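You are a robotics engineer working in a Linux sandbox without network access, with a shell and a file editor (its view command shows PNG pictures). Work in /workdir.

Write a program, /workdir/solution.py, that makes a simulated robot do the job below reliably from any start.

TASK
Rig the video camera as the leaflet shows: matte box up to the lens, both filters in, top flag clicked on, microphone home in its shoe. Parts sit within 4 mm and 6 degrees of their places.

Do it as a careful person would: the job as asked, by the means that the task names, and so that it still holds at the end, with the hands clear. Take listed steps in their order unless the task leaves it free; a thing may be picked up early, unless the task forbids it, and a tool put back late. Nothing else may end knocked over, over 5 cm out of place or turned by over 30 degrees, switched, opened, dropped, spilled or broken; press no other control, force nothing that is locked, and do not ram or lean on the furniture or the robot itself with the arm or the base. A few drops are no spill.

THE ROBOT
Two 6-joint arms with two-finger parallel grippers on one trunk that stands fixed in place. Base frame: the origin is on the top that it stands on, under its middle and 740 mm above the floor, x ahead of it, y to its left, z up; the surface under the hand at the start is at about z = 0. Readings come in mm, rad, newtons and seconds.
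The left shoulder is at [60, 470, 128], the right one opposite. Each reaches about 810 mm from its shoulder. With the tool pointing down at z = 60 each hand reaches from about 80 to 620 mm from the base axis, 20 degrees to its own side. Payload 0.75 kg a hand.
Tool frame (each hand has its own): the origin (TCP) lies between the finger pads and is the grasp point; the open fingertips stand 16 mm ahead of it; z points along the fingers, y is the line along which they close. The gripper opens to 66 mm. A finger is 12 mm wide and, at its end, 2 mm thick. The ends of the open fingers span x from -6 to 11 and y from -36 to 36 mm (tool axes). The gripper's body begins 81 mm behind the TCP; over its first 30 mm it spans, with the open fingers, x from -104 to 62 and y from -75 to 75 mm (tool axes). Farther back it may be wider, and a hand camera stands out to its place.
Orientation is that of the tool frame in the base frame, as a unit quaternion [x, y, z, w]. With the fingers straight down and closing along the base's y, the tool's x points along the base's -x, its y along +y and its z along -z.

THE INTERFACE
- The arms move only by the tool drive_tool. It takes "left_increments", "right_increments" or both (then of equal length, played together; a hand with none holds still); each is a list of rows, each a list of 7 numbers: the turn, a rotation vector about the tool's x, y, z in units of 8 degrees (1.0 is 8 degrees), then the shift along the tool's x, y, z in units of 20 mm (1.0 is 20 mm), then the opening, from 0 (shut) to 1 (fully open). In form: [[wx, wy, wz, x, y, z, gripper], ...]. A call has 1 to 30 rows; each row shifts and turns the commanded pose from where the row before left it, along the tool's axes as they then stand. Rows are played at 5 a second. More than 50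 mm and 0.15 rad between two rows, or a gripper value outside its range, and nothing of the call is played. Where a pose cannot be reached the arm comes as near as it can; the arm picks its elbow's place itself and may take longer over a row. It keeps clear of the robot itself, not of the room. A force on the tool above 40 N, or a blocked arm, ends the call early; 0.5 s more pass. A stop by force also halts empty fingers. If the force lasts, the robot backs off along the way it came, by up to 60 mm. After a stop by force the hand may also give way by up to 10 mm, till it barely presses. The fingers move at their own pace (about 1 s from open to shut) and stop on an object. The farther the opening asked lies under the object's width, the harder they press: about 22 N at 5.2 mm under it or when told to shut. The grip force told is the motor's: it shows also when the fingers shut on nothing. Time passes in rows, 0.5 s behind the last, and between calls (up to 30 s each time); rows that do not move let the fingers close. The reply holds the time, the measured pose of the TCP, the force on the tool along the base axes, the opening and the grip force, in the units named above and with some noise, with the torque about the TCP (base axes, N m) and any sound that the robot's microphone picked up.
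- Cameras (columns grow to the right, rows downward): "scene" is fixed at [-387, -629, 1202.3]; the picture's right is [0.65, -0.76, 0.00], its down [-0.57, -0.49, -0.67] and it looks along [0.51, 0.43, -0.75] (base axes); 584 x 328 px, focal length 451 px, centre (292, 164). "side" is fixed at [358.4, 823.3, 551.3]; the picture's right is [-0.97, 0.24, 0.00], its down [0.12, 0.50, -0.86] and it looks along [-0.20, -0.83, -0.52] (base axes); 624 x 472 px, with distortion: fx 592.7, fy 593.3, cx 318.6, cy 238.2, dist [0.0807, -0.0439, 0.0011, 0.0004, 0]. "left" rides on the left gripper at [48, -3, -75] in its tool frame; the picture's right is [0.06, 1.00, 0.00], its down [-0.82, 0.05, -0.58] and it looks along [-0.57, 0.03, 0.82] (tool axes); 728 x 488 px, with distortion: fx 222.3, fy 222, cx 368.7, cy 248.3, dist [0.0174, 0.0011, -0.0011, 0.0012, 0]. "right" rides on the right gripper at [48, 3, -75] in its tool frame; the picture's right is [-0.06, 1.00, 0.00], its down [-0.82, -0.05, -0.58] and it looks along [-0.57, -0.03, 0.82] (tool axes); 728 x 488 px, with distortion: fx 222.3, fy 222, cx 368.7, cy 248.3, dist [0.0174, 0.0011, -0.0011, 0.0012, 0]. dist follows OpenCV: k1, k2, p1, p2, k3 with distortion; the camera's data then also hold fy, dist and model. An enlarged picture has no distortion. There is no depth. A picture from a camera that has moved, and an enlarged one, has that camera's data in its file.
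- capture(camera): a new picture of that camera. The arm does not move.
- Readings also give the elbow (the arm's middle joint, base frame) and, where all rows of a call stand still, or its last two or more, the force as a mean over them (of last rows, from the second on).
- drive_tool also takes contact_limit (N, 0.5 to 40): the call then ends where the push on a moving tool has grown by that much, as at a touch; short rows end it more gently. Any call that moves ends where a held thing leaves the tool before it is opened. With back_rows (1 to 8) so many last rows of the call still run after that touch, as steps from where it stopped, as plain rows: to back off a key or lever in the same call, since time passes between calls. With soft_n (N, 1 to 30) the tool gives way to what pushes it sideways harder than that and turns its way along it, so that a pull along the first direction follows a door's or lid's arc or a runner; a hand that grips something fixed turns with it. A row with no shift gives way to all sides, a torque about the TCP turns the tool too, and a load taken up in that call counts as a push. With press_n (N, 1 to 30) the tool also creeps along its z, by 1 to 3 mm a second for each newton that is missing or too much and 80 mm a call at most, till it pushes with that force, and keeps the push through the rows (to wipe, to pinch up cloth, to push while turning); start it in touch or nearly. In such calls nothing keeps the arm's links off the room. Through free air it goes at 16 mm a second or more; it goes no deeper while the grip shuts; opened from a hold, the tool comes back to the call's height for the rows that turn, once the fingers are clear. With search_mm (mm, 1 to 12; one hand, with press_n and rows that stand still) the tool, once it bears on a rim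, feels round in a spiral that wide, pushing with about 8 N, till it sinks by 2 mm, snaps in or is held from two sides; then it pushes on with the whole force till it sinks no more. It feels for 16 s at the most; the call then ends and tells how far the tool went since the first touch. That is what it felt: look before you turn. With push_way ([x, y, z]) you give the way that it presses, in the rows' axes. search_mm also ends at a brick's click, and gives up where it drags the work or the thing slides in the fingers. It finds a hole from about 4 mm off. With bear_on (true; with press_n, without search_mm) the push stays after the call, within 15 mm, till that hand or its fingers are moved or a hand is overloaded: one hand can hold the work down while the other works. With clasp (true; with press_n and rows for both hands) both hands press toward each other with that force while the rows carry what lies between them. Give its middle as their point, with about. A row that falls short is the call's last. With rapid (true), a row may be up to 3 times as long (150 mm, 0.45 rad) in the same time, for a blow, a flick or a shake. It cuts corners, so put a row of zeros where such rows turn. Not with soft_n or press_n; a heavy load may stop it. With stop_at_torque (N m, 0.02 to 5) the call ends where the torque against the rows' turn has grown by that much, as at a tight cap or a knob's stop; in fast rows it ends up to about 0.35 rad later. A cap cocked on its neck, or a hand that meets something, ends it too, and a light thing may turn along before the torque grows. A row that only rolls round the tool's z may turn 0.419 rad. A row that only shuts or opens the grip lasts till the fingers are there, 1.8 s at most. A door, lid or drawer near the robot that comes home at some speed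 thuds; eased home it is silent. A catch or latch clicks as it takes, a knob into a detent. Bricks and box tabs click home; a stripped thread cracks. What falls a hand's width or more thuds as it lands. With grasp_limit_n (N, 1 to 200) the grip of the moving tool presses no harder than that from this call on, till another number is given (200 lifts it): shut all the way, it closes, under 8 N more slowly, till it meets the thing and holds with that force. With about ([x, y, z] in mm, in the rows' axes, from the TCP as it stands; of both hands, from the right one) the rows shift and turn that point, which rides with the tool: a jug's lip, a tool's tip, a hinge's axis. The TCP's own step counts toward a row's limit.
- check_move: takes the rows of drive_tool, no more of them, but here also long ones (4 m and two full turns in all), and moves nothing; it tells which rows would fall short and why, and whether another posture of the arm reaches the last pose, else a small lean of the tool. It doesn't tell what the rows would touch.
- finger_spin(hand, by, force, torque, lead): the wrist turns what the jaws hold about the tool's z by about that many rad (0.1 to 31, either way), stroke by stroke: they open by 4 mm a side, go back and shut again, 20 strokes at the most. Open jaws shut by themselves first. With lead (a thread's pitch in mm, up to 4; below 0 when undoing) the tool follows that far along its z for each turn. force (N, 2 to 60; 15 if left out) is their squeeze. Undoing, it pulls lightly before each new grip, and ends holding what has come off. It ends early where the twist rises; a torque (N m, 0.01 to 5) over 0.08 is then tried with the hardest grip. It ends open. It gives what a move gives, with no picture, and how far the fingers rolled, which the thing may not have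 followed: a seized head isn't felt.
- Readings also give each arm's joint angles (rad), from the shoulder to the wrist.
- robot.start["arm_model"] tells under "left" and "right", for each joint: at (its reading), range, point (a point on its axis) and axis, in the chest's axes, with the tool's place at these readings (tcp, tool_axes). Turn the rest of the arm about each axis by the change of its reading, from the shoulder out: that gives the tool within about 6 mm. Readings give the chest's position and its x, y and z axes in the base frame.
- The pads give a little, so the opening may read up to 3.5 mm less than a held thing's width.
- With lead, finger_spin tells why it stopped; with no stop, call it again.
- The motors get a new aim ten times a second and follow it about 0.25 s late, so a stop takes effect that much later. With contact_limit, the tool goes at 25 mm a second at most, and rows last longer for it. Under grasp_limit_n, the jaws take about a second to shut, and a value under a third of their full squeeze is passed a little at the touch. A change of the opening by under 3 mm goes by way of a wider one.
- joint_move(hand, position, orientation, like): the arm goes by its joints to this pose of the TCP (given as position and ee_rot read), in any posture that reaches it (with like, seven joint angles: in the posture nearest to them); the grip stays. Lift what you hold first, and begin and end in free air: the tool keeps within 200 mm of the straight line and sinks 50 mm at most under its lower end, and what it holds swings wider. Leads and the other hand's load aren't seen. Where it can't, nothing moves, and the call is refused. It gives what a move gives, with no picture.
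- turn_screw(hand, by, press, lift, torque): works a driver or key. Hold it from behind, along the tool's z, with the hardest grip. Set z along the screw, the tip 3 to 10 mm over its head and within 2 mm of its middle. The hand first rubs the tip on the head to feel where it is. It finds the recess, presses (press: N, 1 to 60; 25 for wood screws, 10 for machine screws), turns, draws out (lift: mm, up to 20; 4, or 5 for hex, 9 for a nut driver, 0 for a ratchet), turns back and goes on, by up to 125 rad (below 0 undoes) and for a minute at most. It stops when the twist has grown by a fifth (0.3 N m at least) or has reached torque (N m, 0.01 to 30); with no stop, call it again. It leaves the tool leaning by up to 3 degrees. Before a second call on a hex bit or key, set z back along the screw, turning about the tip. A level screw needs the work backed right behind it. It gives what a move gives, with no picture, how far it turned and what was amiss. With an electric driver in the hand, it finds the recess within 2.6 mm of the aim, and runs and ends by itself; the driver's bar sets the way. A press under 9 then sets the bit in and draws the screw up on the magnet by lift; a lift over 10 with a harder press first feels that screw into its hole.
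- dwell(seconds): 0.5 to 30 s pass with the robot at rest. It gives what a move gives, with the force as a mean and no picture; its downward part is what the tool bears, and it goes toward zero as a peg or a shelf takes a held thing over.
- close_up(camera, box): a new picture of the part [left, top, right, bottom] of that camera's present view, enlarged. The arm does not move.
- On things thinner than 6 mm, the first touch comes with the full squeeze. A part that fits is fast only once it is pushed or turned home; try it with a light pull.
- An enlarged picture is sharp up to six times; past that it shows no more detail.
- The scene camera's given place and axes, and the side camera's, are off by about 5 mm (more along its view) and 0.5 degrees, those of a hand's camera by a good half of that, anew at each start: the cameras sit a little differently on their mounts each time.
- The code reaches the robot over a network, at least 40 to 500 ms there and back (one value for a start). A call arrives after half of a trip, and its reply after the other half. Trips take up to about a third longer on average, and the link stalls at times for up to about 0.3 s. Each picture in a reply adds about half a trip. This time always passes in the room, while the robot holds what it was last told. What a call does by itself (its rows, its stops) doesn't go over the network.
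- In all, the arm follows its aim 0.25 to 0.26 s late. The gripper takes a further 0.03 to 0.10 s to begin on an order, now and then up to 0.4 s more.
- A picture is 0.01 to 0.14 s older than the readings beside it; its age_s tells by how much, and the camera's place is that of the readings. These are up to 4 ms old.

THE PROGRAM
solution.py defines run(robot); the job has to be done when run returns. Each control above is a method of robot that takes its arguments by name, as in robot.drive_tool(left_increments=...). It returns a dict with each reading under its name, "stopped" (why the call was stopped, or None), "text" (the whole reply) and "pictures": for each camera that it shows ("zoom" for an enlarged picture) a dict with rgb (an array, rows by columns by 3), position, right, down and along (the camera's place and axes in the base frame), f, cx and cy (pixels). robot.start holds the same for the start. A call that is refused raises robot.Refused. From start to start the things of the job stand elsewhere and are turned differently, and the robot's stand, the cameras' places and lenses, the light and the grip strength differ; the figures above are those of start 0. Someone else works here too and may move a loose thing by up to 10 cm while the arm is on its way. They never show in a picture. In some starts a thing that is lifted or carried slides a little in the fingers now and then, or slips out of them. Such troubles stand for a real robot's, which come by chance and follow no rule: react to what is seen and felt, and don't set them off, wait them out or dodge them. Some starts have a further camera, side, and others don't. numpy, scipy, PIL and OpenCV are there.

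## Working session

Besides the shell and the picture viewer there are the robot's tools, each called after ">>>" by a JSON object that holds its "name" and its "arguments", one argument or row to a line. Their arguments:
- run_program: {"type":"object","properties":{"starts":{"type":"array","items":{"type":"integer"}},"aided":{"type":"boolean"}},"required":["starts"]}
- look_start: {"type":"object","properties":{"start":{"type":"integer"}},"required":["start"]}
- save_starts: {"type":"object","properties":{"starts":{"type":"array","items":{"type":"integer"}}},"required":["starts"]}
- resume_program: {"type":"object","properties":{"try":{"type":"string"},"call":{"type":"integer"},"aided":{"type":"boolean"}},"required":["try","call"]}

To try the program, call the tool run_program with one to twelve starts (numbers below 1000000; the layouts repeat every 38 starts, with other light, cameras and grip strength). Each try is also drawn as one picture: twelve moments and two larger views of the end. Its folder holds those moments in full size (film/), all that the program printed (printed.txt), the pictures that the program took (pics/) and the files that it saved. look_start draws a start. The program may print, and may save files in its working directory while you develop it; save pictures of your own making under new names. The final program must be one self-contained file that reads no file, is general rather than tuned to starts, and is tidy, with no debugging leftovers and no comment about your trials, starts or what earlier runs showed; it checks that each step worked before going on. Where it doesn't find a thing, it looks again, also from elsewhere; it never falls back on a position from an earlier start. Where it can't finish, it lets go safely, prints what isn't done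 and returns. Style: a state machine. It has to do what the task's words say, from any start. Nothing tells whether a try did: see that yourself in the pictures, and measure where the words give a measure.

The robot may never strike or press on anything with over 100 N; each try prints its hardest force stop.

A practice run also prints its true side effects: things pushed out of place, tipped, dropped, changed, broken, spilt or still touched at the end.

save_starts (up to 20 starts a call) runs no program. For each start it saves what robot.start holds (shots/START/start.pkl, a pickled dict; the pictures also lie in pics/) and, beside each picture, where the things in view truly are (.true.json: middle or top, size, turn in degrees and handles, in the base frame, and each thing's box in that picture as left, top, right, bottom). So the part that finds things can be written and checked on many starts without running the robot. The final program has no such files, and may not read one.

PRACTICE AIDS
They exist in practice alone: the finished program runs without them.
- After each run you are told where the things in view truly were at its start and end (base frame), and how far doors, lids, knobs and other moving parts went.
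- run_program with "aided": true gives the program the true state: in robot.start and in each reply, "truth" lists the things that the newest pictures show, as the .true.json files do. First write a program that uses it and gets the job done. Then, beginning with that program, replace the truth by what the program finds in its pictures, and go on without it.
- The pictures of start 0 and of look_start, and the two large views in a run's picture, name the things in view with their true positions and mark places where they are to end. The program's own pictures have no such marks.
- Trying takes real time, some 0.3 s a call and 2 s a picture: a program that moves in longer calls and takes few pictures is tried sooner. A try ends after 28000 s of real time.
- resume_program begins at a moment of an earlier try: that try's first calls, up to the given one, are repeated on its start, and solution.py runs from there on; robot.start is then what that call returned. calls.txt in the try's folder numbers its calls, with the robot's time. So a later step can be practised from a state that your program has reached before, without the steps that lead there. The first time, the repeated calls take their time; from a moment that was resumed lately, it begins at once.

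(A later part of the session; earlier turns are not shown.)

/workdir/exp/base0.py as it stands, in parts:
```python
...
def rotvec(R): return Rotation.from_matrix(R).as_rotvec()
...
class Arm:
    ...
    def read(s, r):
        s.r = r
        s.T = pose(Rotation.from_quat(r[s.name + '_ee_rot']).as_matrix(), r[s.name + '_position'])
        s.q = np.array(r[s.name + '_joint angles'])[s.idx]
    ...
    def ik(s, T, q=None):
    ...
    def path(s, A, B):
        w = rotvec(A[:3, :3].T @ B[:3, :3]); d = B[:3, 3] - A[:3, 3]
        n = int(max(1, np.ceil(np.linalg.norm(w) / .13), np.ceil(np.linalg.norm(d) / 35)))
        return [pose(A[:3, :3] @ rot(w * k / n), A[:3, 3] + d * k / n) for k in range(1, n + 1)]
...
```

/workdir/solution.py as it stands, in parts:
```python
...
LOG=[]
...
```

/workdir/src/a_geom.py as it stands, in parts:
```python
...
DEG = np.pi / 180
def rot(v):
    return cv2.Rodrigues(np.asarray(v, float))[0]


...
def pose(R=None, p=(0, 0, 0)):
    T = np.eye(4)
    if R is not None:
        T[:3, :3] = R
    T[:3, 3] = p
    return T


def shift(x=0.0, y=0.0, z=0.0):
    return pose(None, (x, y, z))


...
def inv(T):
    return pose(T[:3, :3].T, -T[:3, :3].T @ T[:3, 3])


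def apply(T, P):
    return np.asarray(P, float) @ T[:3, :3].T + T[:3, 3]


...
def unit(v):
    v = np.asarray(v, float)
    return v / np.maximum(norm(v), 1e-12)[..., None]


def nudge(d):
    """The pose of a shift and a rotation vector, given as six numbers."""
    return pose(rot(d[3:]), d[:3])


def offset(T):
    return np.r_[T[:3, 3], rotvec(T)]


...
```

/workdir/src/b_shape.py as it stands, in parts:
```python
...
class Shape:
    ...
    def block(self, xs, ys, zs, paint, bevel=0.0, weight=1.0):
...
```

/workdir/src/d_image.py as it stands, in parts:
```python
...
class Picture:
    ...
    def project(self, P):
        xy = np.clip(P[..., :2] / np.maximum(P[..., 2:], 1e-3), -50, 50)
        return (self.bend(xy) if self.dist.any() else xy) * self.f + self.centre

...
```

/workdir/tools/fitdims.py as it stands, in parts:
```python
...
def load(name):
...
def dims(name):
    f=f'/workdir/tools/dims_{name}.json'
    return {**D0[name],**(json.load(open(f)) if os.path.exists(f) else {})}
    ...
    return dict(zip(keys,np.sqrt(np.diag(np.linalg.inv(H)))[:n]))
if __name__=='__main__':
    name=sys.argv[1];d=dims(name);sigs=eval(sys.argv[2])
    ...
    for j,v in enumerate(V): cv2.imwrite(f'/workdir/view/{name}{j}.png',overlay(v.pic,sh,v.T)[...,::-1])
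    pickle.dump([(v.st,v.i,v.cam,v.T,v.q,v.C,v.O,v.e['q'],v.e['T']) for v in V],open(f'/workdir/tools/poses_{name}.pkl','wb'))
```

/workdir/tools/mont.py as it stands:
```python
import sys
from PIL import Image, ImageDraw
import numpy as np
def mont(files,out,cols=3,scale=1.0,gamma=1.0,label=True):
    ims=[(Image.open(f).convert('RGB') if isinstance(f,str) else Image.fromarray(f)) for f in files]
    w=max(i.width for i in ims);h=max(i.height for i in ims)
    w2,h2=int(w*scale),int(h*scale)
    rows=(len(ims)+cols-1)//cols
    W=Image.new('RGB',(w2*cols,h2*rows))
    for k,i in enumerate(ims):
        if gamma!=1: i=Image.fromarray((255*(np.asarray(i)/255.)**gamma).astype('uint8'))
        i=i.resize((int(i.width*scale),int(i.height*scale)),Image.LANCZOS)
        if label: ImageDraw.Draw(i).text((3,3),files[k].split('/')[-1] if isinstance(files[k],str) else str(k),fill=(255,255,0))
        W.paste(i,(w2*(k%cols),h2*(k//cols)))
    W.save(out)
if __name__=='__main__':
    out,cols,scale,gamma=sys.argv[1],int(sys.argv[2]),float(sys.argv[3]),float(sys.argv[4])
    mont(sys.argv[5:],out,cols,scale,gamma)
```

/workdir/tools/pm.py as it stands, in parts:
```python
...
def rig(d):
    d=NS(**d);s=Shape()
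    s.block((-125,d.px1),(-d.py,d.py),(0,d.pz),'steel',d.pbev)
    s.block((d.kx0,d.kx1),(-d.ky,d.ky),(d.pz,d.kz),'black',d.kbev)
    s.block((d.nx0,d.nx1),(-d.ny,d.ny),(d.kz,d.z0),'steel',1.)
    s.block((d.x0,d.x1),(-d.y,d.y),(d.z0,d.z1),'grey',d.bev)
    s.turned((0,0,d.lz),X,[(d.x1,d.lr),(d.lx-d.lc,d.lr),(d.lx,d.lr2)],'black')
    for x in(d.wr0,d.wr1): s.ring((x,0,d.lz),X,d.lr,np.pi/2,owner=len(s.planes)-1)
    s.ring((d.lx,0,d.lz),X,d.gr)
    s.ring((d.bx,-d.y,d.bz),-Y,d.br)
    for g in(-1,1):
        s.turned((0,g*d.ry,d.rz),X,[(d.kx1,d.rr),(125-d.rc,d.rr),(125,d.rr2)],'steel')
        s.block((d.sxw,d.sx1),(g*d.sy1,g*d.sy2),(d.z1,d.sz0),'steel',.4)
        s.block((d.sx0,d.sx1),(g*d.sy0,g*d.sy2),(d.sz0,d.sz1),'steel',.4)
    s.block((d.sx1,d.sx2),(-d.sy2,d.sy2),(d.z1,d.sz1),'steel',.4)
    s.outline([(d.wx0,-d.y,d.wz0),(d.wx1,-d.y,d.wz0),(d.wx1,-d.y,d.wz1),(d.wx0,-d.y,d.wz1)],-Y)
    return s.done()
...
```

View /workdir/view/a.png

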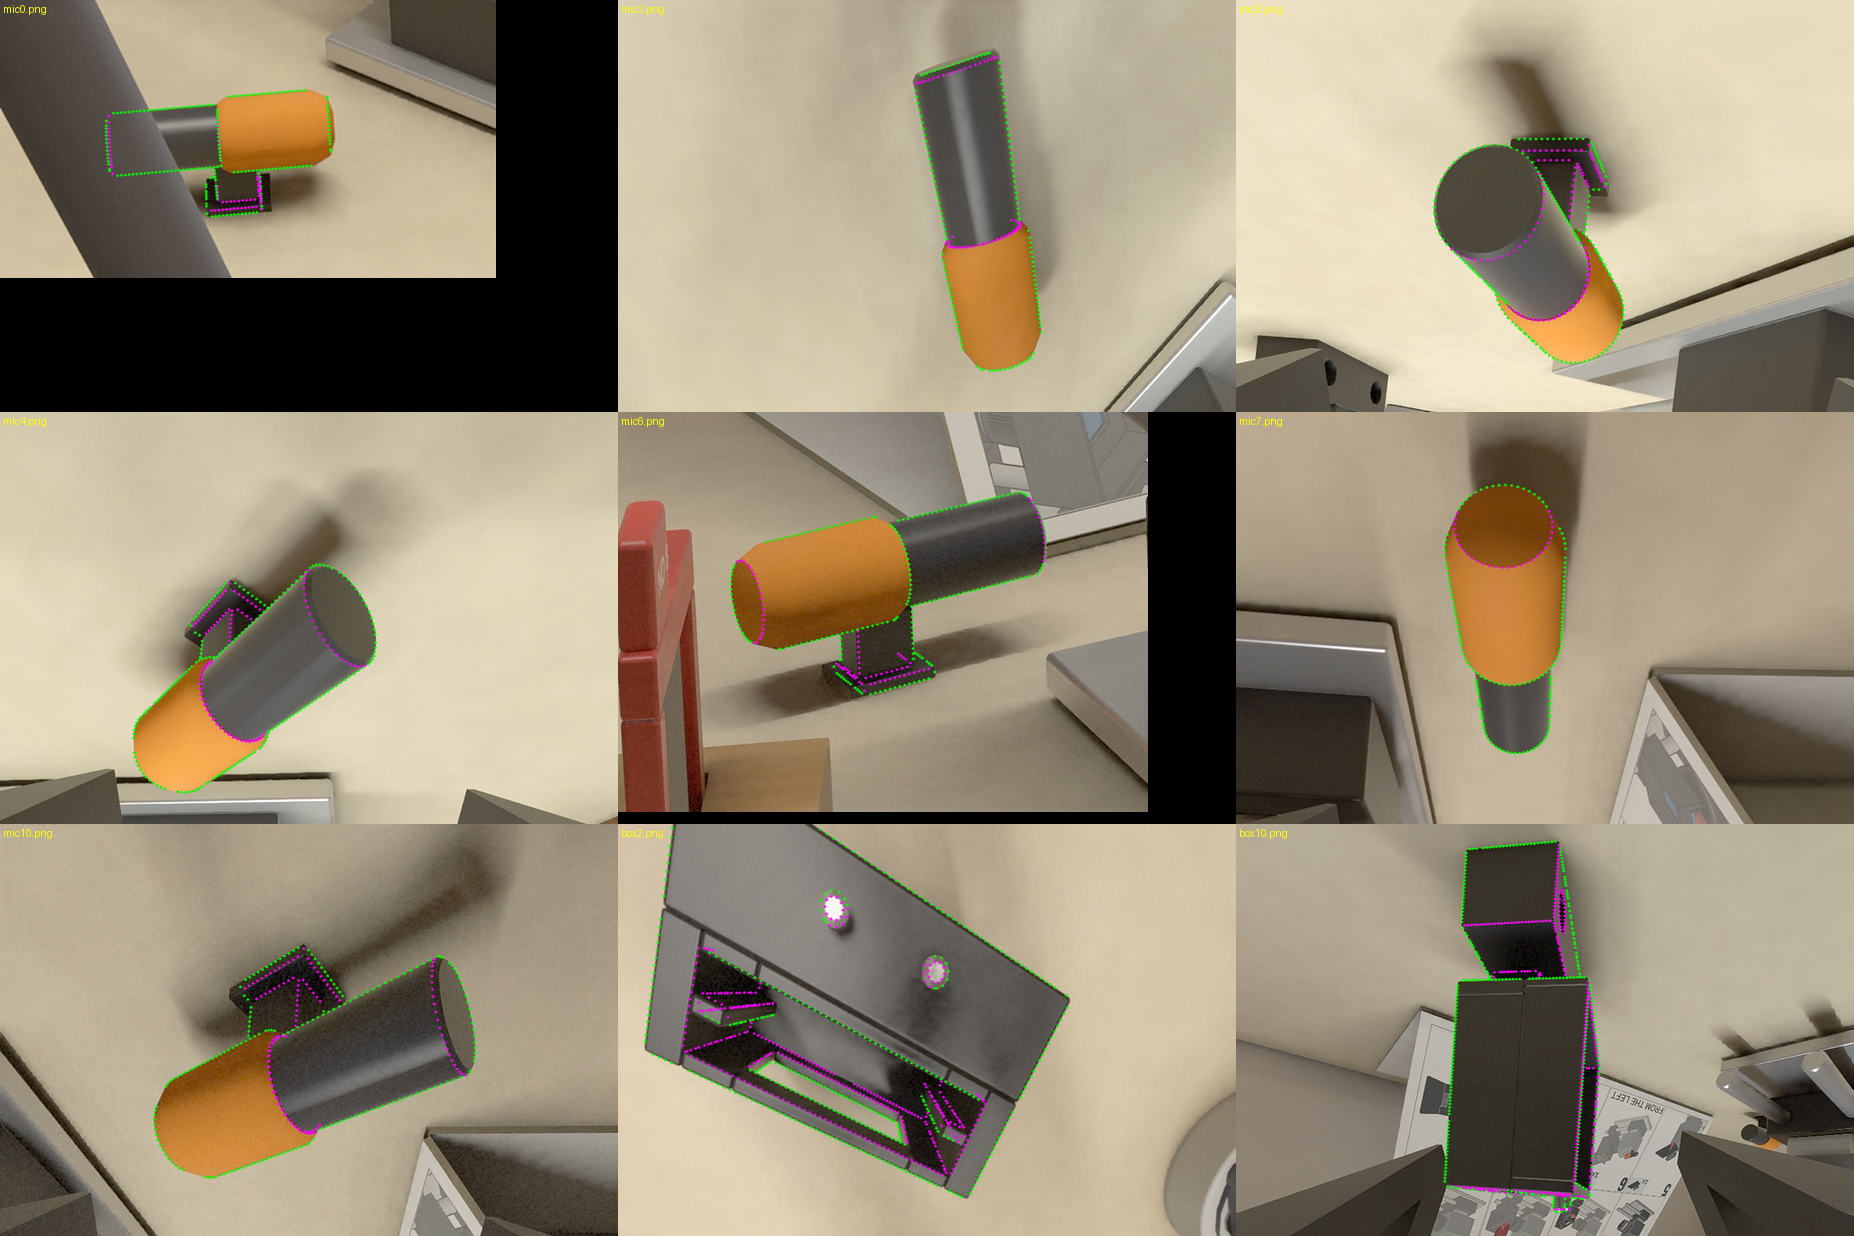

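```bash
cd /workdir && export OMP_NUM_THREADS=1 OPENBLAS_NUM_THREADS=1 && python3 - <<'E'
s=open('tools/pm.py').read()
s=s.replace("(125-d.rc,d.rr),(125,d.rr2)","(d.rx-d.rc,d.rr),(d.rx,d.rr2)").replace("rc=4)","rc=4,rx=123,px0=-125)").replace("s.block((-125,d.px1)","s.block((d.px0,d.px1)")
open('tools/pm.py','w').write(s)
import json
d=json.load(open('tools/dims_rig.json'))
for k in 'px1 kx0 kx1 nx0 nx1 x0 x1 lx sx0 sxw sx1 sx2 wx0 wx1 wr0 wr1 bx'.split(): d[k]+=1.7
for k in 'pz kz z0 z1 lz rz sz0 sz1 wz0 wz1 bz'.split(): d[k]+=1.2
json.dump(d,open('tools/dims_rig.json','w'))
E
( python3 tools/fitdims.py mic "[.6]*4+[.3]*6" fz=3 fx0=-5.5 fx1=17 nx0=-2 nx1=14 xm=0 fy=10 R:=14 z=30 r=11.5 ) &
python3 tools/fitdims.py rig "[.6]*5+[.3]*8" py:=55 ry:=30 rr2=5.5 rc=4 rx=125 px0=-125 sx1=-53 sx2=-50 wr0=19 wr1=21  > view/rig.txt; wait; cat view/rig.txt
cat > tools/ortho.py <<'E'
from fitdims import *
def ortho(v,o,a,b,ra,rb,sc=14,g=.55,grid=5):
    A,B=np.meshgrid(np.arange(ra[0],ra[1],1/sc),np.arange(rb[1],rb[0],-1/sc))
    uv=v.pic.project(apply(v.T,np.array(o)+A[...,None]*a+B[...,None]*b))
    im=cv2.remap(v.pic.rgb,np.float32(uv),None,cv2.INTER_CUBIC).clip(0,255)
    lo,hi=np.percentile(im,[1,99.5]);im=(255*((im-lo)/(hi-lo)).clip(0,1)**.8).astype('uint8').copy()
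    for x in range(int(np.ceil(ra[0]/grid))*grid,int(ra[1]),grid):
        for y in range(int(np.ceil(rb[0]/grid))*grid,int(rb[1]),grid):
            cv2.circle(im,(int((x-ra[0])*sc),int((rb[1]-y)*sc)),1,(255,0,0),-1)
            cv2.putText(im,str(y),(0,int((rb[1]-y)*sc)+4),0,.4,(255,0,0))
        cv2.putText(im,str(x),(int((x-ra[0])*sc)-12,12),0,.4,(255,0,0))
    return im
def loaded(name):
    V=load(name)
    for v,p in zip(V,pickle.load(open(f'/workdir/tools/poses_{name}.pkl','rb'))): v.T=p[3]
    return V
if __name__=='__main__':
    V=loaded('rig');d=dims('rig')
    ims=[ortho(V[3],(0,0,d['sz1']),X,Y,(-88,-44),(-17,17)),ortho(V[15],(0,0,d['sz0']),X,Y,(-88,-44),(-17,17)),ortho(V[6],(0,0,d['sz1']),X,Y,(-88,-44),(-17,17)),
    ortho(V[4],(d['sx0'],0,0),-Y,Z,(-22,22),(155,189)),ortho(V[29],(d['sx0'],0,0),-Y,Z,(-22,22),(155,189)),ortho(V[6],(0,-d['sy2'],0),X,Z,(-88,-44),(155,189)),
    ortho(V[13],(d['rx'],0,0),Y,Z,(-52,-8),(20,54)),ortho(V[12],(0,-30,0),X,Z,(96,140),(20,54)),ortho(loaded('box')[10],(0,12,0),X,Z,(-10,34),(125,159))]
    mont(ims,'/workdir/view/a.png',3)
E
python3 tools/ortho.py
```

```text
fx0=-6.38 fx1=17.46 fy=9.74 fz=3.50 nx0=-2.43 nx1=13.28 ny=5.83 z=30.30 xm=0.39 r=11.53 c=1.73 rc=7.86 R=14.00 l0=2.88 r0=11.76 l1=6.35 r1=10.79
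0(6:4)=0.73 1(6:9)=0.90 2(6:31)=0.91 3(6:32)=0.92 4(6:33)=0.93 5(8:4)=0.95 6(8:9)=0.89 7(8:32)=0.97 8(27:4)=0.93 9(27:9)=0.33 10(27:31)=0.88
px1=75.65 py=55.00 pz=10.67 pbev=1.20 kx0=-104.82 kx1=-24.61 ky=45.39 kz=53.72 kbev=3.39 nx0=-88.83? nx1=-39.80? ny=27.93 x0=-114.45 x1=-14.35 y=39.91 z0=77.17 z1=165.49 bev=4.83 lz=120.35 lx=55.25 lr=29.23 lc=1.34 lr2=27.06 ry=30.00 rz=34.88 rr=7.51 rr2=6.04 sx0=-79.18 sxw=-81.28 sx1=-51.26 sx2=-51.12 sy0=7.02 sy1=10.54 sy2=13.23 sz0=169.45 sz1=172.40 wx0=-106.61 wx1=-46.19 wz0=110.62 wz1=153.00 wr0=20.36 wr1=20.36 gr=22.98 bx=-29.16 bz=144.33 br=6.96 rc=2.15 rx=120.97 px0=-128.80
0(6:2)=0.82 1(6:7)=0.87 2(6:18)=0.84 3(6:19)=0.85 4(6:20)=0.92 5(6:21)=0.87 6(6:22)=0.91 7(6:23)=0.89 8(6:24)=0.87 9(6:25)=0.85 10(6:26)=0.84 11(8:2)=0.82 12(8:7)=0.90 13(8:18)=0.89 14(8:19)=0.86 15(8:20)=0.82 16(8:21)=0.91 17(8:22)=0.89 18(8:23)=0.90 19(8:24)=0.87 20(8:25)=0.85 21(8:26)=0.85 22(8:27)=0.84 23(27:2)=0.81 24(27:7)=0.77 25(27:18)=0.80 26(27:19)=0.79 27(27:20)=0.74 28(27:21)=0.83 29(27:22)=0.89 30(27:23)=0.84 31(27:24)=0.91 32(27:25)=0.88 33(27:26)=0.87
```

View /workdir/view/a.png

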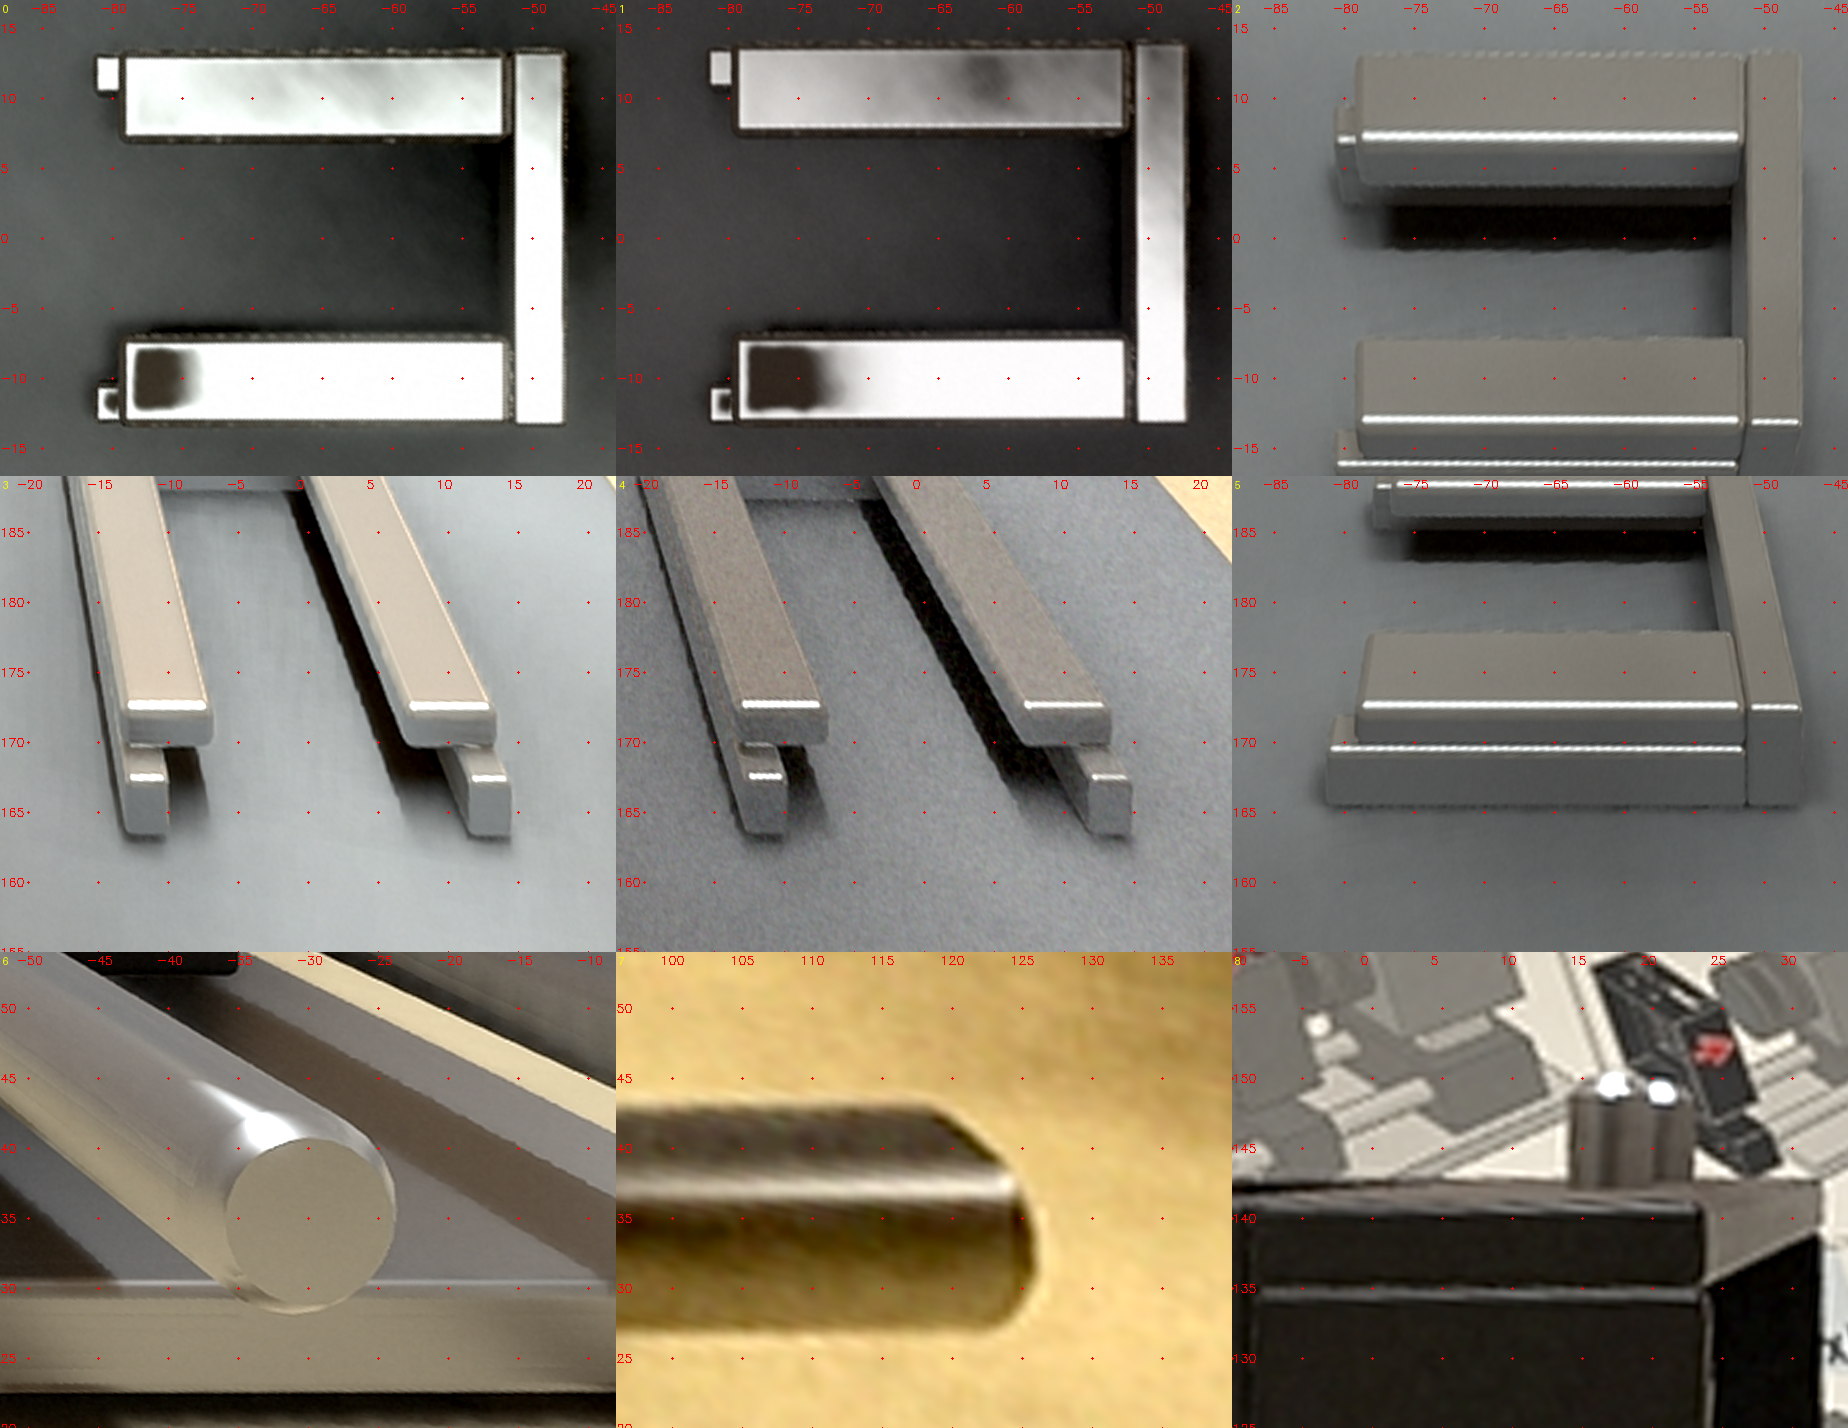

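```bash
cd /workdir && export OMP_NUM_THREADS=1 OPENBLAS_NUM_THREADS=1 && python3 - <<'E'
import json
d=json.load(open('tools/dims_rig.json'))
for k in 'px0 rx px1 kx0 kx1 nx0 nx1 x0 x1 lx sx0 sxw sx1 sx2 wx0 wx1 wr0 wr1 bx'.split(): d[k]+=3.9
for k in 'pz kz z0 z1 lz rz sz0 sz1 wz0 wz1 bz'.split(): d[k]+=1.6
json.dump(d,open('tools/dims_rig.json','w'))
s=open('tools/pm.py').read()
s=s.replace("(0,d.pz),'steel'","(d.pz0,d.pz),'steel'").replace("rc=4,rx","pz0=1,rc=4,rx")
open('tools/pm.py','w').write(s)
E
python3 tools/fitdims.py rig "[.4]*2+[.25]*6" py:=55 ry:=30 rz:=36.5 rx:=125 sx2=-43.4 sx1=-47.4 sz0=171.4 sz1=174.4 sy0=6.8 sy1=10.4 sy2=13.4 sx0=-75.4 sxw=-77.4 wr0:=23.3 wr1:=25.3 &
python3 tools/fitdims.py mic "[.3]*6" R:=14 c=1.2 rc=10.3;python3 tools/fitdims.py stand "[.4]*3+[.25]*5" bev=1 t=4 tt=4 w=37 sy:=52; wait
cat > tools/kin.py <<'E'
from fitdims import *
from scipy.optimize import least_squares
def chain(m):
    idx=[0,1,3,4,5,6];ch=np.array([0,0,128.])
    at=np.array(m['at'])[idx];pt=np.array(m['point'])[idx]+ch;ax=unit(np.array(m['axis'])[idx])
    U,_,V=np.linalg.svd(np.array(m['tool_axes']).T);T0=pose(U@V,np.array(m['tcp'])+ch)
    def fk(q):
        T=np.eye(4);A=[];P=[]
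        for i in range(6):
            A.append(T[:3,:3]@ax[i]);P.append(apply(T,pt[i]));R=rot(ax[i]*(q[i]-at[i]));T=T@pose(R,pt[i]-R@pt[i])
        return T@T0,np.array(A),np.array(P)
    return fk
if __name__=='__main__':
  for st in(6,8,27):
    L,tr,am=pickle.load(open(f'/workdir/runs/006_start{st}/log.pkl','rb'))
    for hand in('left','right'):
        fk=chain(am[hand]);print(st,hand)
        for name in F:
            for s,i,cam,T,q,C,O,qq,TT in pickle.load(open(f'/workdir/tools/poses_{name}.pkl','rb')):
                if s==st and cam==hand and q>.7 and (st==6 or hand=='left' and st==8):
                    true=O@inv(T)@inv(C)@TT
                    e=offset(inv(TT)@true);print('  ',name[:3],i,qq,'tool',e[:3].round(1),(e[3:]/DEG).round(1),'world',(TT[:3,:3]@e[:3]).round(1))
E
python3 tools/kin.py
```

```text
fx0=-6.58 fx1=17.31 fy=9.77 fz=3.49 nx0=-2.59 nx1=13.11 ny=5.85 z=30.37 xm=0.29 r=11.57 c=1.61 rc=8.71 R=14.00 l0=2.82 r0=11.78 l1=6.40 r1=10.73
0(6:4)=0.73 1(6:9)=0.89 2(6:31)=0.90 3(6:32)=0.92 4(6:33)=0.93 5(8:4)=0.95 6(8:9)=0.88 7(8:32)=0.96 8(27:4)=0.91 9(27:9)=0.30 10(27:31)=0.87
sy=52.00 sz=29.59 xr=24.04 xb=-24.01 t=4.00 w=37.01 wi=27.90 b0=12.00? b1=67.63 h=81.96 bev=1.29 tt=3.93 ty0=8.17 ty1=34.01 tbev=2.02 ox=4.95 oy=38.14
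0(6:3)=0.90 1(6:8)=0.94 2(6:27)=0.86 3(6:28)=0.92 4(6:29)=0.94 5(6:30)=0.90 6(8:3)=0.95 7(8:8)=0.79 8(8:28)=0.89 9(8:29)=0.85 10(8:30)=0.92 11(8:31)=0.97 12(27:3)=0.94 13(27:8)=0.84 14(27:27)=0.81 15(27:28)=0.93 16(27:29)=0.90 17(27:30)=0.93
px1=79.31 py=55.00 pz=12.21 pbev=1.16 kx0=-101.73 kx1=-21.18 ky=45.47 kz=55.22 kbev=3.51 nx0=-85.76? nx1=-36.63 ny=28.01 x0=-111.46 x1=-11.19 y=39.97 z0=78.82 z1=167.31 bev=4.73 lz=122.13 lx=58.47 lr=29.29 lc=1.14 lr2=26.90 ry=30.00 rz=36.50 rr=7.53 rr2=5.98 sx0=-76.41 sxw=-78.35 sx1=-48.37 sx2=-44.37 sy0=7.01 sy1=10.56 sy2=13.35 sz0=171.33 sz1=174.27 wx0=-103.65 wx1=-43.20 wz0=112.32 wz1=154.83 wr0=23.30 wr1=25.30 gr=23.08 bx=-26.18 bz=146.20 br=6.98 pz0=1.52 rc=2.66 rx=125.00 px0=-126.35
0(6:2)=0.83 1(6:7)=0.87 2(6:18)=0.85 3(6:19)=0.79 4(6:20)=0.89 5(6:21)=0.88 6(6:22)=0.89 7(6:23)=0.87 8(6:24)=0.86 9(6:25)=0.87 10(6:26)=0.84 11(8:2)=0.81 12(8:7)=0.89 13(8:18)=0.89 14(8:19)=0.86 15(8:20)=0.77 16(8:21)=0.91 17(8:22)=0.90 18(8:23)=0.88 19(8:24)=0.83 20(8:25)=0.84 21(8:26)=0.86 22(8:27)=0.83 23(27:2)=0.80 24(27:7)=0.75 25(27:18)=0.78 26(27:19)=0.79 27(27:20)=0.72 28(27:21)=0.80 29(27:22)=0.85 30(27:23)=0.86 31(27:24)=0.90 32(27:25)=0.87 33(27:26)=0.89
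6 left
   mic 31 [ 1.2  -0.19  2.06  0.    1.06 -0.01] tool [-2.1 -2.7 -5.8] [ 3.7  1.2 -3.2] world [-2.2 -1.7  6.1]
   mic 32 [ 1.19 -0.89  3.04 -0.04  0.02  0.04] tool [ 0.5  3.9 -2.7] [-0.7 -0.  -5.3] world [2.6 3.8 1.1]
   mic 33 [ 1.74 -0.12  2.35 -0.84  1.04  1.99] tool [ 2.8 11.6  1.5] [-2.4  2.2 -3. ] world [ 1.6 11.6 -3.1]
   sta 27 [ 0.32  0.05  1.54  0.01  1.56 -0.01] tool [-0.5 -3.3 -1.5] [ 4.1  0.4 -1.4] world [-0.6 -3.3  1.6]
   sta 28 [-0.43 -0.24  2.14  0.7   1.42 -1.9 ] tool [-9.   7.2 -7.1] [-1.2 -4.5 -1.7] world [ 7.6 -0.2 11.2]
   sta 29 [ 0.34 -0.89  2.76 -0.02  0.44  0.03] tool [-0.7  2.2 -1. ] [ 1.3  0.2 -4.9] world [0.4 2.2 1.2]
   sta 30 [ 1.09 -0.24  2.14 -0.7   1.41  1.9 ] tool [4.2 9.9 3.3] [-2.4  3.5 -2.1] world [-6.7  7.4 -5.3]
   rig 19 [ 0.92  0.42  0.97  0.    1.76 -0.01] tool [ 2.2  0.7 -2.4] [ 4.4  0.5 -1.1] world [-0.8  2.2  2.4]
   rig 20 [ 0.57  0.01  1.71  0.71  1.29 -1.47] tool [-5.9  1.1 -9.7] [-0.1 -4.5 -2.3] world [ 1.6  1.4 11.2]
   rig 21 [ 0.92 -0.57  2.38 -0.04  0.35  0.04] tool [ 1.5  6.4 -3.2] [ 0.6 -0.  -5.1] world [2.9 6.7 0.5]
   rig 22 [ 1.26  0.02  1.7  -0.7   1.29  1.45] tool [4.4 9.5 4.3] [-0.8  3.7 -2.7] world [-1.1  9.5 -6.1]
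   rig 23 [1.   0.27 0.99 0.   1.67 0.  ] tool [ 2.6  0.7 -3.9] [ 4.2  0.3 -1.6] world [-1.2  3.2  3.3]
   rig 24 [ 0.42  0.11  1.54  0.7   1.49 -1.6 ] tool [ -5.4   1.2 -10.6] [-0.5 -4.7 -1.7] world [ 2.2  2.1 11.6]
   rig 25 [ 1.01 -0.69  2.62 -0.07  0.23  0.06] tool [ 1.8  5.8 -3.8] [ 0.1  0.  -5.2] world [2.6 6.6 0.7]
   rig 26 [ 1.37  0.15  1.3  -0.47  1.56  1.3 ] tool [2.9 7.1 1.9] [ 0.2  4.  -1.8] world [-1.4  7.2 -2.9]
6 right
   box 10 [ 1.22  0.03  1.6  -0.    1.52 -0.  ] tool [ 5.2  7.7 -5.3] [-5.6 -2.   1.7] world [-9.  -2.2  5.3]
   box 11 [ 2.03 -0.28  2.09 -0.69  1.51  1.88] tool [ 17.2 -10.1  -3.5] [1.  5.4 1.8] world [-12.3 -13.7  -8.5]
   box 12 [ 1.22 -1.    2.71  0.    0.6  -0.01] tool [ 1.6  5.  -7.9] [-1.8 -2.   5.4] world [-7.1 -4.8  4.1]
   box 13 [ 0.4  -0.28  2.09  0.68  1.51 -1.88] tool [ -7.1  -6.2 -10.9] [ 4.3 -4.9  1. ] world [ 6.   2.2 12.9]
   fla 14 [ 0.36 -0.06  2.15 -0.    1.06  0.  ] tool [ 3.3  3.2 -2.7] [-5.  -1.8  3.8] world [-4.2  1.9  2.7]
   fla 15 [ 0.76 -0.32  2.48 -0.6   0.96  1.72] tool [13.  -8.6 -0.4] [-0.3  4.6  4.3] world [-14.4  -0.4  -5.8]
   fla 16 [ 0.37 -0.89  3.   -0.07  0.19  0.07] tool [ 1.4 -3.2 -6.1] [-0.4 -1.8  6.1] world [-4. -5.  3.]
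   fla 17 [-0.32 -0.24  2.55  0.83  1.06 -2.14] tool [  1.5 -13.9 -10.6] [ 4.6 -3.7  3.2] world [ 11.5 -11.2   7.1]
   rig 18 [ 1.13 -0.36  2.36  0.01  0.18 -0.02] tool [ 0.7 -7.7 -9.1] [ 0.4 -2.   6.1] world [  3.6 -10.4   4.6]
8 left
   mic 32 [ 0.14  0.11  1.96  0.8   1.1  -1.81] tool [ 2.5  6.3 -6.1] [-3.  -3.5 -1.8] world [6.3 5.9 3. ]
   sta 28 [ 0.51 -0.14  1.89  0.    1.39  0.  ] tool [ 0.1 -3.9  2.9] [ 3.1 -1.9 -1.1] world [-2.  -3.4 -2.9]
   sta 29 [-0.3  -0.37  2.35  0.69  1.39 -1.99] tool [-1.5  6.4 -2.2] [-3.8 -2.3 -0.8] world [6.3 0.9 2.6]
   sta 30 [ 0.52 -0.96  2.61  0.01  0.86 -0.  ] tool [-0.4 -4.  -0.6] [ 1.5 -2.  -2.3] world [-2.  -3.4  0.7]
   sta 31 [ 1.46 -0.38  2.26 -0.65  1.55  2.02] tool [11.   6.3  3.7] [-0.8  3.8 -0.2] world [-8.2  3.1 -9.9]
   rig 20 [ 0.92  0.42  0.98 -0.01  1.75 -0.  ] tool [ 0.8 -2.1  1. ] [ 3.7 -1.6  0.2] world [-2.1 -0.6 -1.1]
   rig 21 [ 0.57  0.01  1.7   0.71  1.29 -1.46] tool [-3.5  1.9 -5.1] [-2.5 -3.7 -0.7] world [2.  0.  6.1]
   rig 22 [ 0.92 -0.57  2.38 -0.02  0.35  0.01] tool [-0.7  2.9 -4. ] [ 0.2 -2.  -2.8] world [0.5 4.  2.8]
   rig 23 [ 1.25  0.02  1.69 -0.7   1.3   1.45] tool [7.9 3.3 3.2] [ 1.4  2.9 -0.8] world [-4.2  3.1 -7.5]
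   rig 24 [1.   0.27 1.   0.   1.66 0.  ] tool [ 0.4 -1.9 -1.4] [ 3.3 -1.8 -0.2] world [-1.9 -0.4  1.3]
   rig 25 [ 0.42  0.12  1.54  0.7   1.49 -1.6 ] tool [-2.6  1.8 -5. ] [-2.8 -3.6 -0.3] world [2.2 0.4 5.5]
   rig 26 [ 1.01 -0.69  2.62 -0.05  0.23  0.06] tool [-0.6  1.9 -4.2] [-0.1 -1.9 -2.9] world [-0.1  3.7  2.9]
   rig 27 [ 1.36  0.15  1.3  -0.47  1.57  1.29] tool [5.8 1.  1.8] [ 2.1  2.8 -0.2] world [-4.2  1.2 -4.3]
8 right
27 left
27 right
```

```bash
cd /workdir && export OMP_NUM_THREADS=1 OPENBLAS_NUM_THREADS=1 && cat > tools/kin2.py <<'E'
from kin import *
def data(st,hand):
    out=[]
    for j,name in enumerate(F):
        for s,i,cam,T,q,C,O,qq,TT in pickle.load(open(f'/workdir/tools/poses_{name}.pkl','rb')):
            if s==st and cam==hand and q>.7: out.append((j,i,T,O,qq,inv(TT)@C,C))
    return out
def fit(st,hand,use,verbose=False):
    am=pickle.load(open(f'/workdir/shots/{st}/start.pkl','rb'))['arm_model'];fk=chain(am[hand]);D=data(st,hand)
    M=D[0][5]@nudge(np.mean([offset(inv(D[0][5])@d[5]) for d in D],0))
    sd=dict(off=[.1]*6,mount=[3]*3+[.006]*3,obj=[.7,.7,1,.001,.001,.006]*5,base=[10]*3+[.02]*3,grav=[.05]*4,gain=[.03]*6,tool=[10]*3+[.05]*3,bt=[10]*3)
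    keys=['off','mount','obj']+use;S=np.concatenate([sd[k] for k in keys])
    def un(x):
        o={k:np.zeros(len(v)) for k,v in sd.items()};n=0
        for k in keys: o[k]=x[n:n+len(sd[k])];n+=len(sd[k])
        return NS(**o)
    def res(z):
        p=un(z*S);r=[]
        for j,i,T,O,q,_,C in D:
            T0,A,P=fk(q);dq=p.off+p.gain*(q-[0,0,1.6,0,1.5,0])
            com=apply(T0,[0,0,-100]);tau=(np.cross(com-P,-Z)*A).sum(1)/[1,400,300,100,100,1];dq[1:5]+=p.grav*tau[1:5]
            W=nudge(p.base+np.r_[p.bt,0,0,0])@fk(q+dq)[0]@inv(T0)@C@inv(M)@nudge(p.tool)@M@nudge(p.mount)
            Wm=O@nudge(p.obj[6*j:6*j+6])@inv(T)
            E=shift(0,-80,130);r.append(offset(inv(W@E)@Wm@E)/([.4]*3+[.003]*3))
        return np.r_[np.concatenate(r),z]
    o=least_squares(res,np.zeros(len(S)),loss='soft_l1',f_scale=2);p=un(o.x*S);r=o.fun[:6*len(D)].reshape(-1,6)*([.4]*3+[.003/DEG]*3)
    print(st,hand,use,'rms',np.sqrt((r**2).mean(0)),'off',p.off/DEG,'mount',p.mount[:3],*[(k,getattr(p,k)*np.where(np.array(sd[k])<1,57.3,1)) for k in use])
    if verbose:
        for d,x in zip(D,r): print('   ',d[1],x)
if __name__=='__main__':
  for st,hand in((6,'left'),(8,'left'),(27,'left'),(6,'right')):
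    for use in([],['bt'],['grav'],['bt','grav'],['gain','grav'],['base','tool','grav','gain']): fit(st,hand,use)
E
python3 tools/kin2.py | sed 's/array//g'
```

```text
6 left [] rms [0.78 0.8  0.55 0.34 0.13 0.15] off [-1.58 -0.1  -0.06  4.05  0.72  0.29] mount [ 0.46  1.57 -0.3 ]
6 left ['bt'] rms [0.8  0.85 0.5  0.34 0.13 0.15] off [-1.3  -0.08 -0.11  4.06  0.74  0.35] mount [ 0.25  1.51 -0.2 ] ('bt', ([ 1.17,  2.28, -0.  ]))
6 left ['grav'] rms [0.73 0.71 0.55 0.3  0.13 0.15] off [-1.59 -0.19  0.67  4.05  0.73  0.3 ] mount [ 0.47  2.13 -1.14] ('grav', ([ 0.02, -0.65, -0.26, -0.05]))
6 left ['bt', 'grav'] rms [0.76 0.7  0.55 0.27 0.14 0.13] off [-1.31 -0.07  0.58  4.06  0.87  0.38] mount [ 0.31  3.73 -2.07] ('bt', ([ 1.44,  1.58, -3.81])) ('grav', ([-0.18, -0.73, -0.58, -0.37]))
6 left ['gain', 'grav'] rms [0.69 0.79 0.49 0.27 0.12 0.15] off [-1.75  0.62  0.55  4.04  0.76  0.31] mount [ 0.52  2.22 -0.58] ('gain', ([0.21, 0.68, 0.08, 1.15, 0.12, 0.09])) ('grav', ([-0.95, -0.47,  1.03, -0.01]))
6 left ['base', 'tool', 'grav', 'gain'] rms [0.62 0.74 0.45 0.25 0.11 0.13] off [-1.41 -0.39  0.91  4.02  1.06  0.18] mount [-0.    0.34 -0.2 ] ('base', ([ 0.97,  1.3 , -4.63, -0.09,  0.33, -0.03])) ('tool', ([-1.79,  0.09, -4.03,  0.03,  0.06, -0.19])) ('grav', ([-0.15, -1.13,  0.63, -0.59])) ('gain', ([ 0.17,  0.05, -0.01,  1.22, -0.21, -0.05]))
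8 left [] rms [0.3  0.47 0.48 0.32 0.1  0.18] off [-1.29 -0.45  0.62  3.28 -1.84 -1.08] mount [ 0.34 -1.14  1.05]
8 left ['bt'] rms [0.21 0.41 0.34 0.31 0.1  0.19] off [-1.26 -0.36  0.41  3.29 -1.77 -1.05] mount [ 0.34 -0.91  1.48] ('bt', ([-4.77,  3.1 , -0.79]))
8 left ['grav'] rms [0.33 0.38 0.81 0.3  0.12 0.17] off [-1.25 -1.34  1.78  3.31 -1.75 -1.11] mount [ 0.32 -1.32  0.06] ('grav', ([ 0.67, -0.85,  0.11,  0.29]))
8 left ['bt', 'grav'] rms [0.21 0.42 0.35 0.29 0.09 0.19] off [-1.24 -0.28  0.52  3.29 -1.73 -1.04] mount [0.35 0.19 0.62] ('bt', ([-4.72,  3.03, -2.67])) ('grav', ([-0.14, -0.15, -0.31, -0.3 ]))
8 left ['gain', 'grav'] rms [0.23 0.42 0.72 0.28 0.11 0.17] off [-1.46  0.45  1.56  3.29 -1.9  -1.06] mount [ 0.3  -0.44  0.45] ('gain', ([ 0.37,  1.03, -0.45,  0.7 , -0.28,  0.17])) ('grav', ([-1.62, -0.1 ,  1.02,  0.14]))
8 left ['base', 'tool', 'grav', 'gain'] rms [0.18 0.22 0.28 0.18 0.11 0.17] off [-1.06 -0.78  0.9   3.22 -1.73 -0.85] mount [0.01 0.03 0.04] ('base', ([-2.69,  2.52, -1.85,  0.11,  0.64,  0.36])) ('tool', ([-0.51,  0.14,  0.19, -0.1 , -0.25,  0.23])) ('grav', ([-0.14, -0.29,  2.25, -0.21])) ('gain', ([ 0.23, -0.04, -0.11,  2.25, -0.06,  0.1 ]))
27 left [] rms [0.17 0.15 0.3  0.13 0.07 0.08] off [-0.48  0.08  0.04  0.41  0.69 -0.38] mount [0.58 0.29 3.01]
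27 left ['bt'] rms [0.16 0.15 0.26 0.13 0.06 0.09] off [-0.1   0.06  0.13  0.41  0.64 -0.3 ] mount [0.32 0.06 2.98] ('bt', ([3.26, 1.68, 0.45]))
27 left ['grav'] rms [0.16 0.14 0.29 0.13 0.06 0.08] off [-0.48  0.12 -0.23  0.4   0.66 -0.38] mount [0.58 0.35 2.91] ('grav', ([-0.01,  0.25, -0.14, -0.1 ]))
27 left ['bt', 'grav'] rms [0.15 0.13 0.25 0.12 0.06 0.08] off [-0.11 -0.11  0.08  0.41  0.65 -0.31] mount [0.32 0.32 2.63] ('bt', ([ 3.35,  1.42, -0.22])) ('grav', ([ 0.11,  0.07, -0.15, -0.08]))
27 left ['gain', 'grav'] rms [0.15 0.15 0.28 0.13 0.07 0.08] off [-0.41  0.31 -0.45  0.41  0.66 -0.4 ] mount [0.58 0.28 2.77] ('gain', ([-0.08,  0.13,  0.  ,  0.56, -0.02, -0.03])) ('grav', ([-0.19,  0.43,  0.51, -0.15]))
27 left ['base', 'tool', 'grav', 'gain'] rms [0.16 0.11 0.29 0.12 0.06 0.08] off [-0.26 -0.04  0.33  0.42  0.57 -0.19] mount [0.02 0.05 0.17] ('base', ([ 2.07,  1.39, -1.05, -0.03, -0.1 , -0.19])) ('tool', ([-1.56,  0.37,  1.27,  0.1 ,  0.13,  0.13])) ('grav', ([ 0.08, -0.12,  0.07, -0.25])) ('gain', ([-0.07, -0.12, -0.13,  0.28, -0.16, -0.  ]))
6 right [] rms [1.34 0.74 0.46 0.13 0.13 0.14] off [-1.64 -0.67  0.58  5.43 -1.51 -0.34] mount [-1.57 -0.16 -4.45]
6 right ['bt'] rms [1.28 0.45 0.18 0.12 0.09 0.09] off [-1.69 -0.45  0.06  5.43 -1.25 -0.27] mount [-1.31 -0.94 -3.  ] ('bt', ([-4.11, -5.05, -0.77]))
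6 right ['grav'] rms [1.31 0.55 0.45 0.22 0.09 0.12] off [-1.64 -1.71  1.22  5.49 -1.34 -0.33] mount [-1.44 -0.43 -5.44] ('grav', ([ 1.19, -0.52,  0.27,  0.27]))
6 right ['bt', 'grav'] rms [1.28 0.45 0.18 0.11 0.09 0.09] off [-1.69 -0.46  0.06  5.44 -1.22 -0.27] mount [-1.32 -0.46 -3.42] ('bt', ([-4.05, -4.97, -1.62])) ('grav', ([-0.02, -0.01, -0.13, -0.15]))
6 right ['gain', 'grav'] rms [1.15 0.39 0.25 0.23 0.08 0.14] off [-2.38  0.08  1.41  5.43 -1.38 -0.29] mount [-1.44  1.24 -4.29] ('gain', ([ 0.73,  0.99, -0.34, -0.07,  0.19,  0.4 ])) ('grav', ([-1.21, -0.04,  0.2 ,  0.58]))
6 right ['base', 'tool', 'grav', 'gain'] rms [1.2  0.15 0.14 0.11 0.07 0.07] off [-1.48 -0.38 -0.2   5.33 -1.2  -0.16] mount [-0.08 -0.08 -0.17] ('base', ([-1.7 , -3.73,  4.06,  0.41,  0.18, -0.29])) ('tool', ([ 1.89, -0.83, -1.03,  0.07, -0.34, -0.19])) ('grav', ([ 0.14,  0.39, -0.08,  0.39])) ('gain', ([ 0.13,  0.22,  0.03, -0.37,  0.22,  0.05]))
```

```bash
cd /workdir && cat > exp/ident.py <<'E'
def run(robot):
    rng=np.random.default_rng(1);LOG=[];PICS=[]
    a=Arm(robot,'right');cmd=[a.T.copy()]
    def send(Ts,tag,**kw):
        rows=[]
        for C in Ts:
            D=inv(cmd[0])@C;cmd[0]=C
            rows.append([float(x) for x in [*(rotvec(D[:3,:3])/np.radians(8)),*(D[:3,3]/20),a.open]])
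        a.read(robot.drive_tool(right_increments=rows,**kw))
        LOG.append((tag,cmd[0],a.T,a.q,{k:v for k,v in a.r.items() if k!='pictures'}))
    G=pose(rot([0,np.pi,0]),[330,-300,240])
    send(a.path(cmd[0],G),'go')
    for i in range(40):
        send([G@pose(rot(rng.normal(size=3)*.03),rng.normal(size=3)*6)]*2,'rand')
    for i in range(5): send([cmd[0]],'still')
    for amp in(.008,.014,.02):
      for i in range(6):
        H=G@pose(rot(rng.normal(size=3)*.03),rng.normal(size=3)*6);q=a.ik(H)
        send([H]+[a.fk(q+amp*(-1)**(k//2)*(1-(k//2)/8))[0] for k in range(16)]+[H,H],'dith%g'%amp)
    G2=pose(rot([0,0,.6])@rot([0,np.pi+.4,0]),[300,-400,200])
    send(a.path(cmd[0],G2),'go')
    for o in(1,.6,.3,0):
        a.open=o;send([cmd[0]],'grip')
        PICS.append((a.r['right_finger_gap'],a.T,robot.capture(camera='right')['pictures']['right'],robot.close_up(camera='right',box=[200,140,520,354])['pictures']['zoom']))
        print(a.r['right_finger_gap'],a.r['right_grip_force'],a.r['t'])
        if o in(1,0):
          for cam in('scene','side'):
            p=robot.start['pictures'][cam];C=apply(a.T,[0,0,-80])-p['position'];z=C@p['along'];u=p['f']*(C@p['right'])/z+p['cx'];v=p['f']*(C@p['down'])/z+p['cy'];m=130*p['f']/z
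            try: PICS.append((a.r['right_finger_gap'],a.T,None,robot.close_up(camera=cam,box=[u-m,v-m,u+m,v+m])['pictures']['zoom']))
            except robot.Refused as e: print(cam,u,v,m,e)
    pickle.dump((LOG,PICS),open('log.pkl','wb'))
E
cat exp/base0.py exp/ident.py > solution.py
```

```text
(no output)
```

>>> {"name": "run_program", "arguments": {
  "starts": [8,4],
  "aided": true
}}

```text
start 8: the program ran to its end; ended at 152 s after 81 calls; force stops 0; side effects: none; picture: runs/007_start8/film.png
truly, at the start (base frame, mm): matte box middle [372.0, -221.0, 75.0], turned 141.0 degrees; red filter middle [280.0, 317.0, 61.0], turned -111.0 degrees; blue filter middle [298.0, 362.0, 61.0], turned -111.0 degrees; orange microphone middle [412.0, 223.0, 22.0], turned 95.0 degrees; top flag middle [171.0, -308.0, 8.0], turned 27.0 degrees; video camera middle [318.0, 70.0, 88.0], turned -90.0 degrees; filter stand middle [289.0, 340.0, 15.0], turned -111.0 degrees; leaflet middle [579.0, -22.0, 133.0], turned -85.0 degrees
truly, at the end (base frame, mm): matte box middle [372.0, -221.0, 75.0], turned 141.0 degrees; red filter middle [280.0, 317.0, 61.0], turned -111.0 degrees; blue filter middle [298.0, 362.0, 61.0], turned -111.0 degrees; orange microphone middle [412.0, 223.0, 22.0], turned 95.0 degrees; top flag middle [171.0, -308.0, 8.0], turned 27.0 degrees; video camera middle [318.0, 70.0, 88.0], turned -90.0 degrees; filter stand middle [289.0, 340.0, 15.0], turned -111.0 degrees; leaflet middle [579.0, -22.0, 133.0], turned -85.0 degrees
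66.1 0.1 142.4
scene 136.93443556846537 46.55808807961343 54.003583328930745 -7.445495249317318 is not a number from 0 to 328
40.0 0.1 145.7
20.0 0.0 147.9
0.0 25.9 150.1
scene 137.2176694251381 46.84823065012435 53.94261050895448 -7.094379858830131 is not a number from 0 to 328

start 4: the program ran to its end; ended at 132 s after 81 calls; force stops 0; side effects: none; picture: runs/007_start4/film.png
truly, at the start (base frame, mm): matte box middle [186.0, -66.0, 75.0], turned 110.0 degrees; red filter middle [443.0, 264.0, 61.0], turned -92.0 degrees; blue filter middle [445.0, 312.0, 61.0], turned -92.0 degrees; orange microphone middle [135.0, 194.0, 22.0], turned -108.0 degrees; top flag middle [348.0, -214.0, 8.0], turned -174.0 degrees; video camera middle [318.0, 70.0, 88.0], turned -90.0 degrees; filter stand middle [444.0, 288.0, 15.0], turned -92.0 degrees; leaflet middle [552.0, -25.0, 133.0], turned -90.0 degrees
truly, at the end (base frame, mm): matte box middle [186.0, -66.0, 75.0], turned 110.0 degrees; red filter middle [443.0, 264.0, 61.0], turned -92.0 degrees; blue filter middle [445.0, 312.0, 61.0], turned -92.0 degrees; orange microphone middle [135.0, 194.0, 22.0], turned -108.0 degrees; top flag middle [348.0, -214.0, 8.0], turned -174.0 degrees; video camera middle [318.0, 70.0, 88.0], turned -90.0 degrees; filter stand middle [444.0, 288.0, 15.0], turned -92.0 degrees; leaflet middle [552.0, -25.0, 133.0], turned -90.0 degrees
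66.0 0.0 126.6
40.0 0.0 128.3
19.9 0.0 129.6
0.0 25.9 131.0
```

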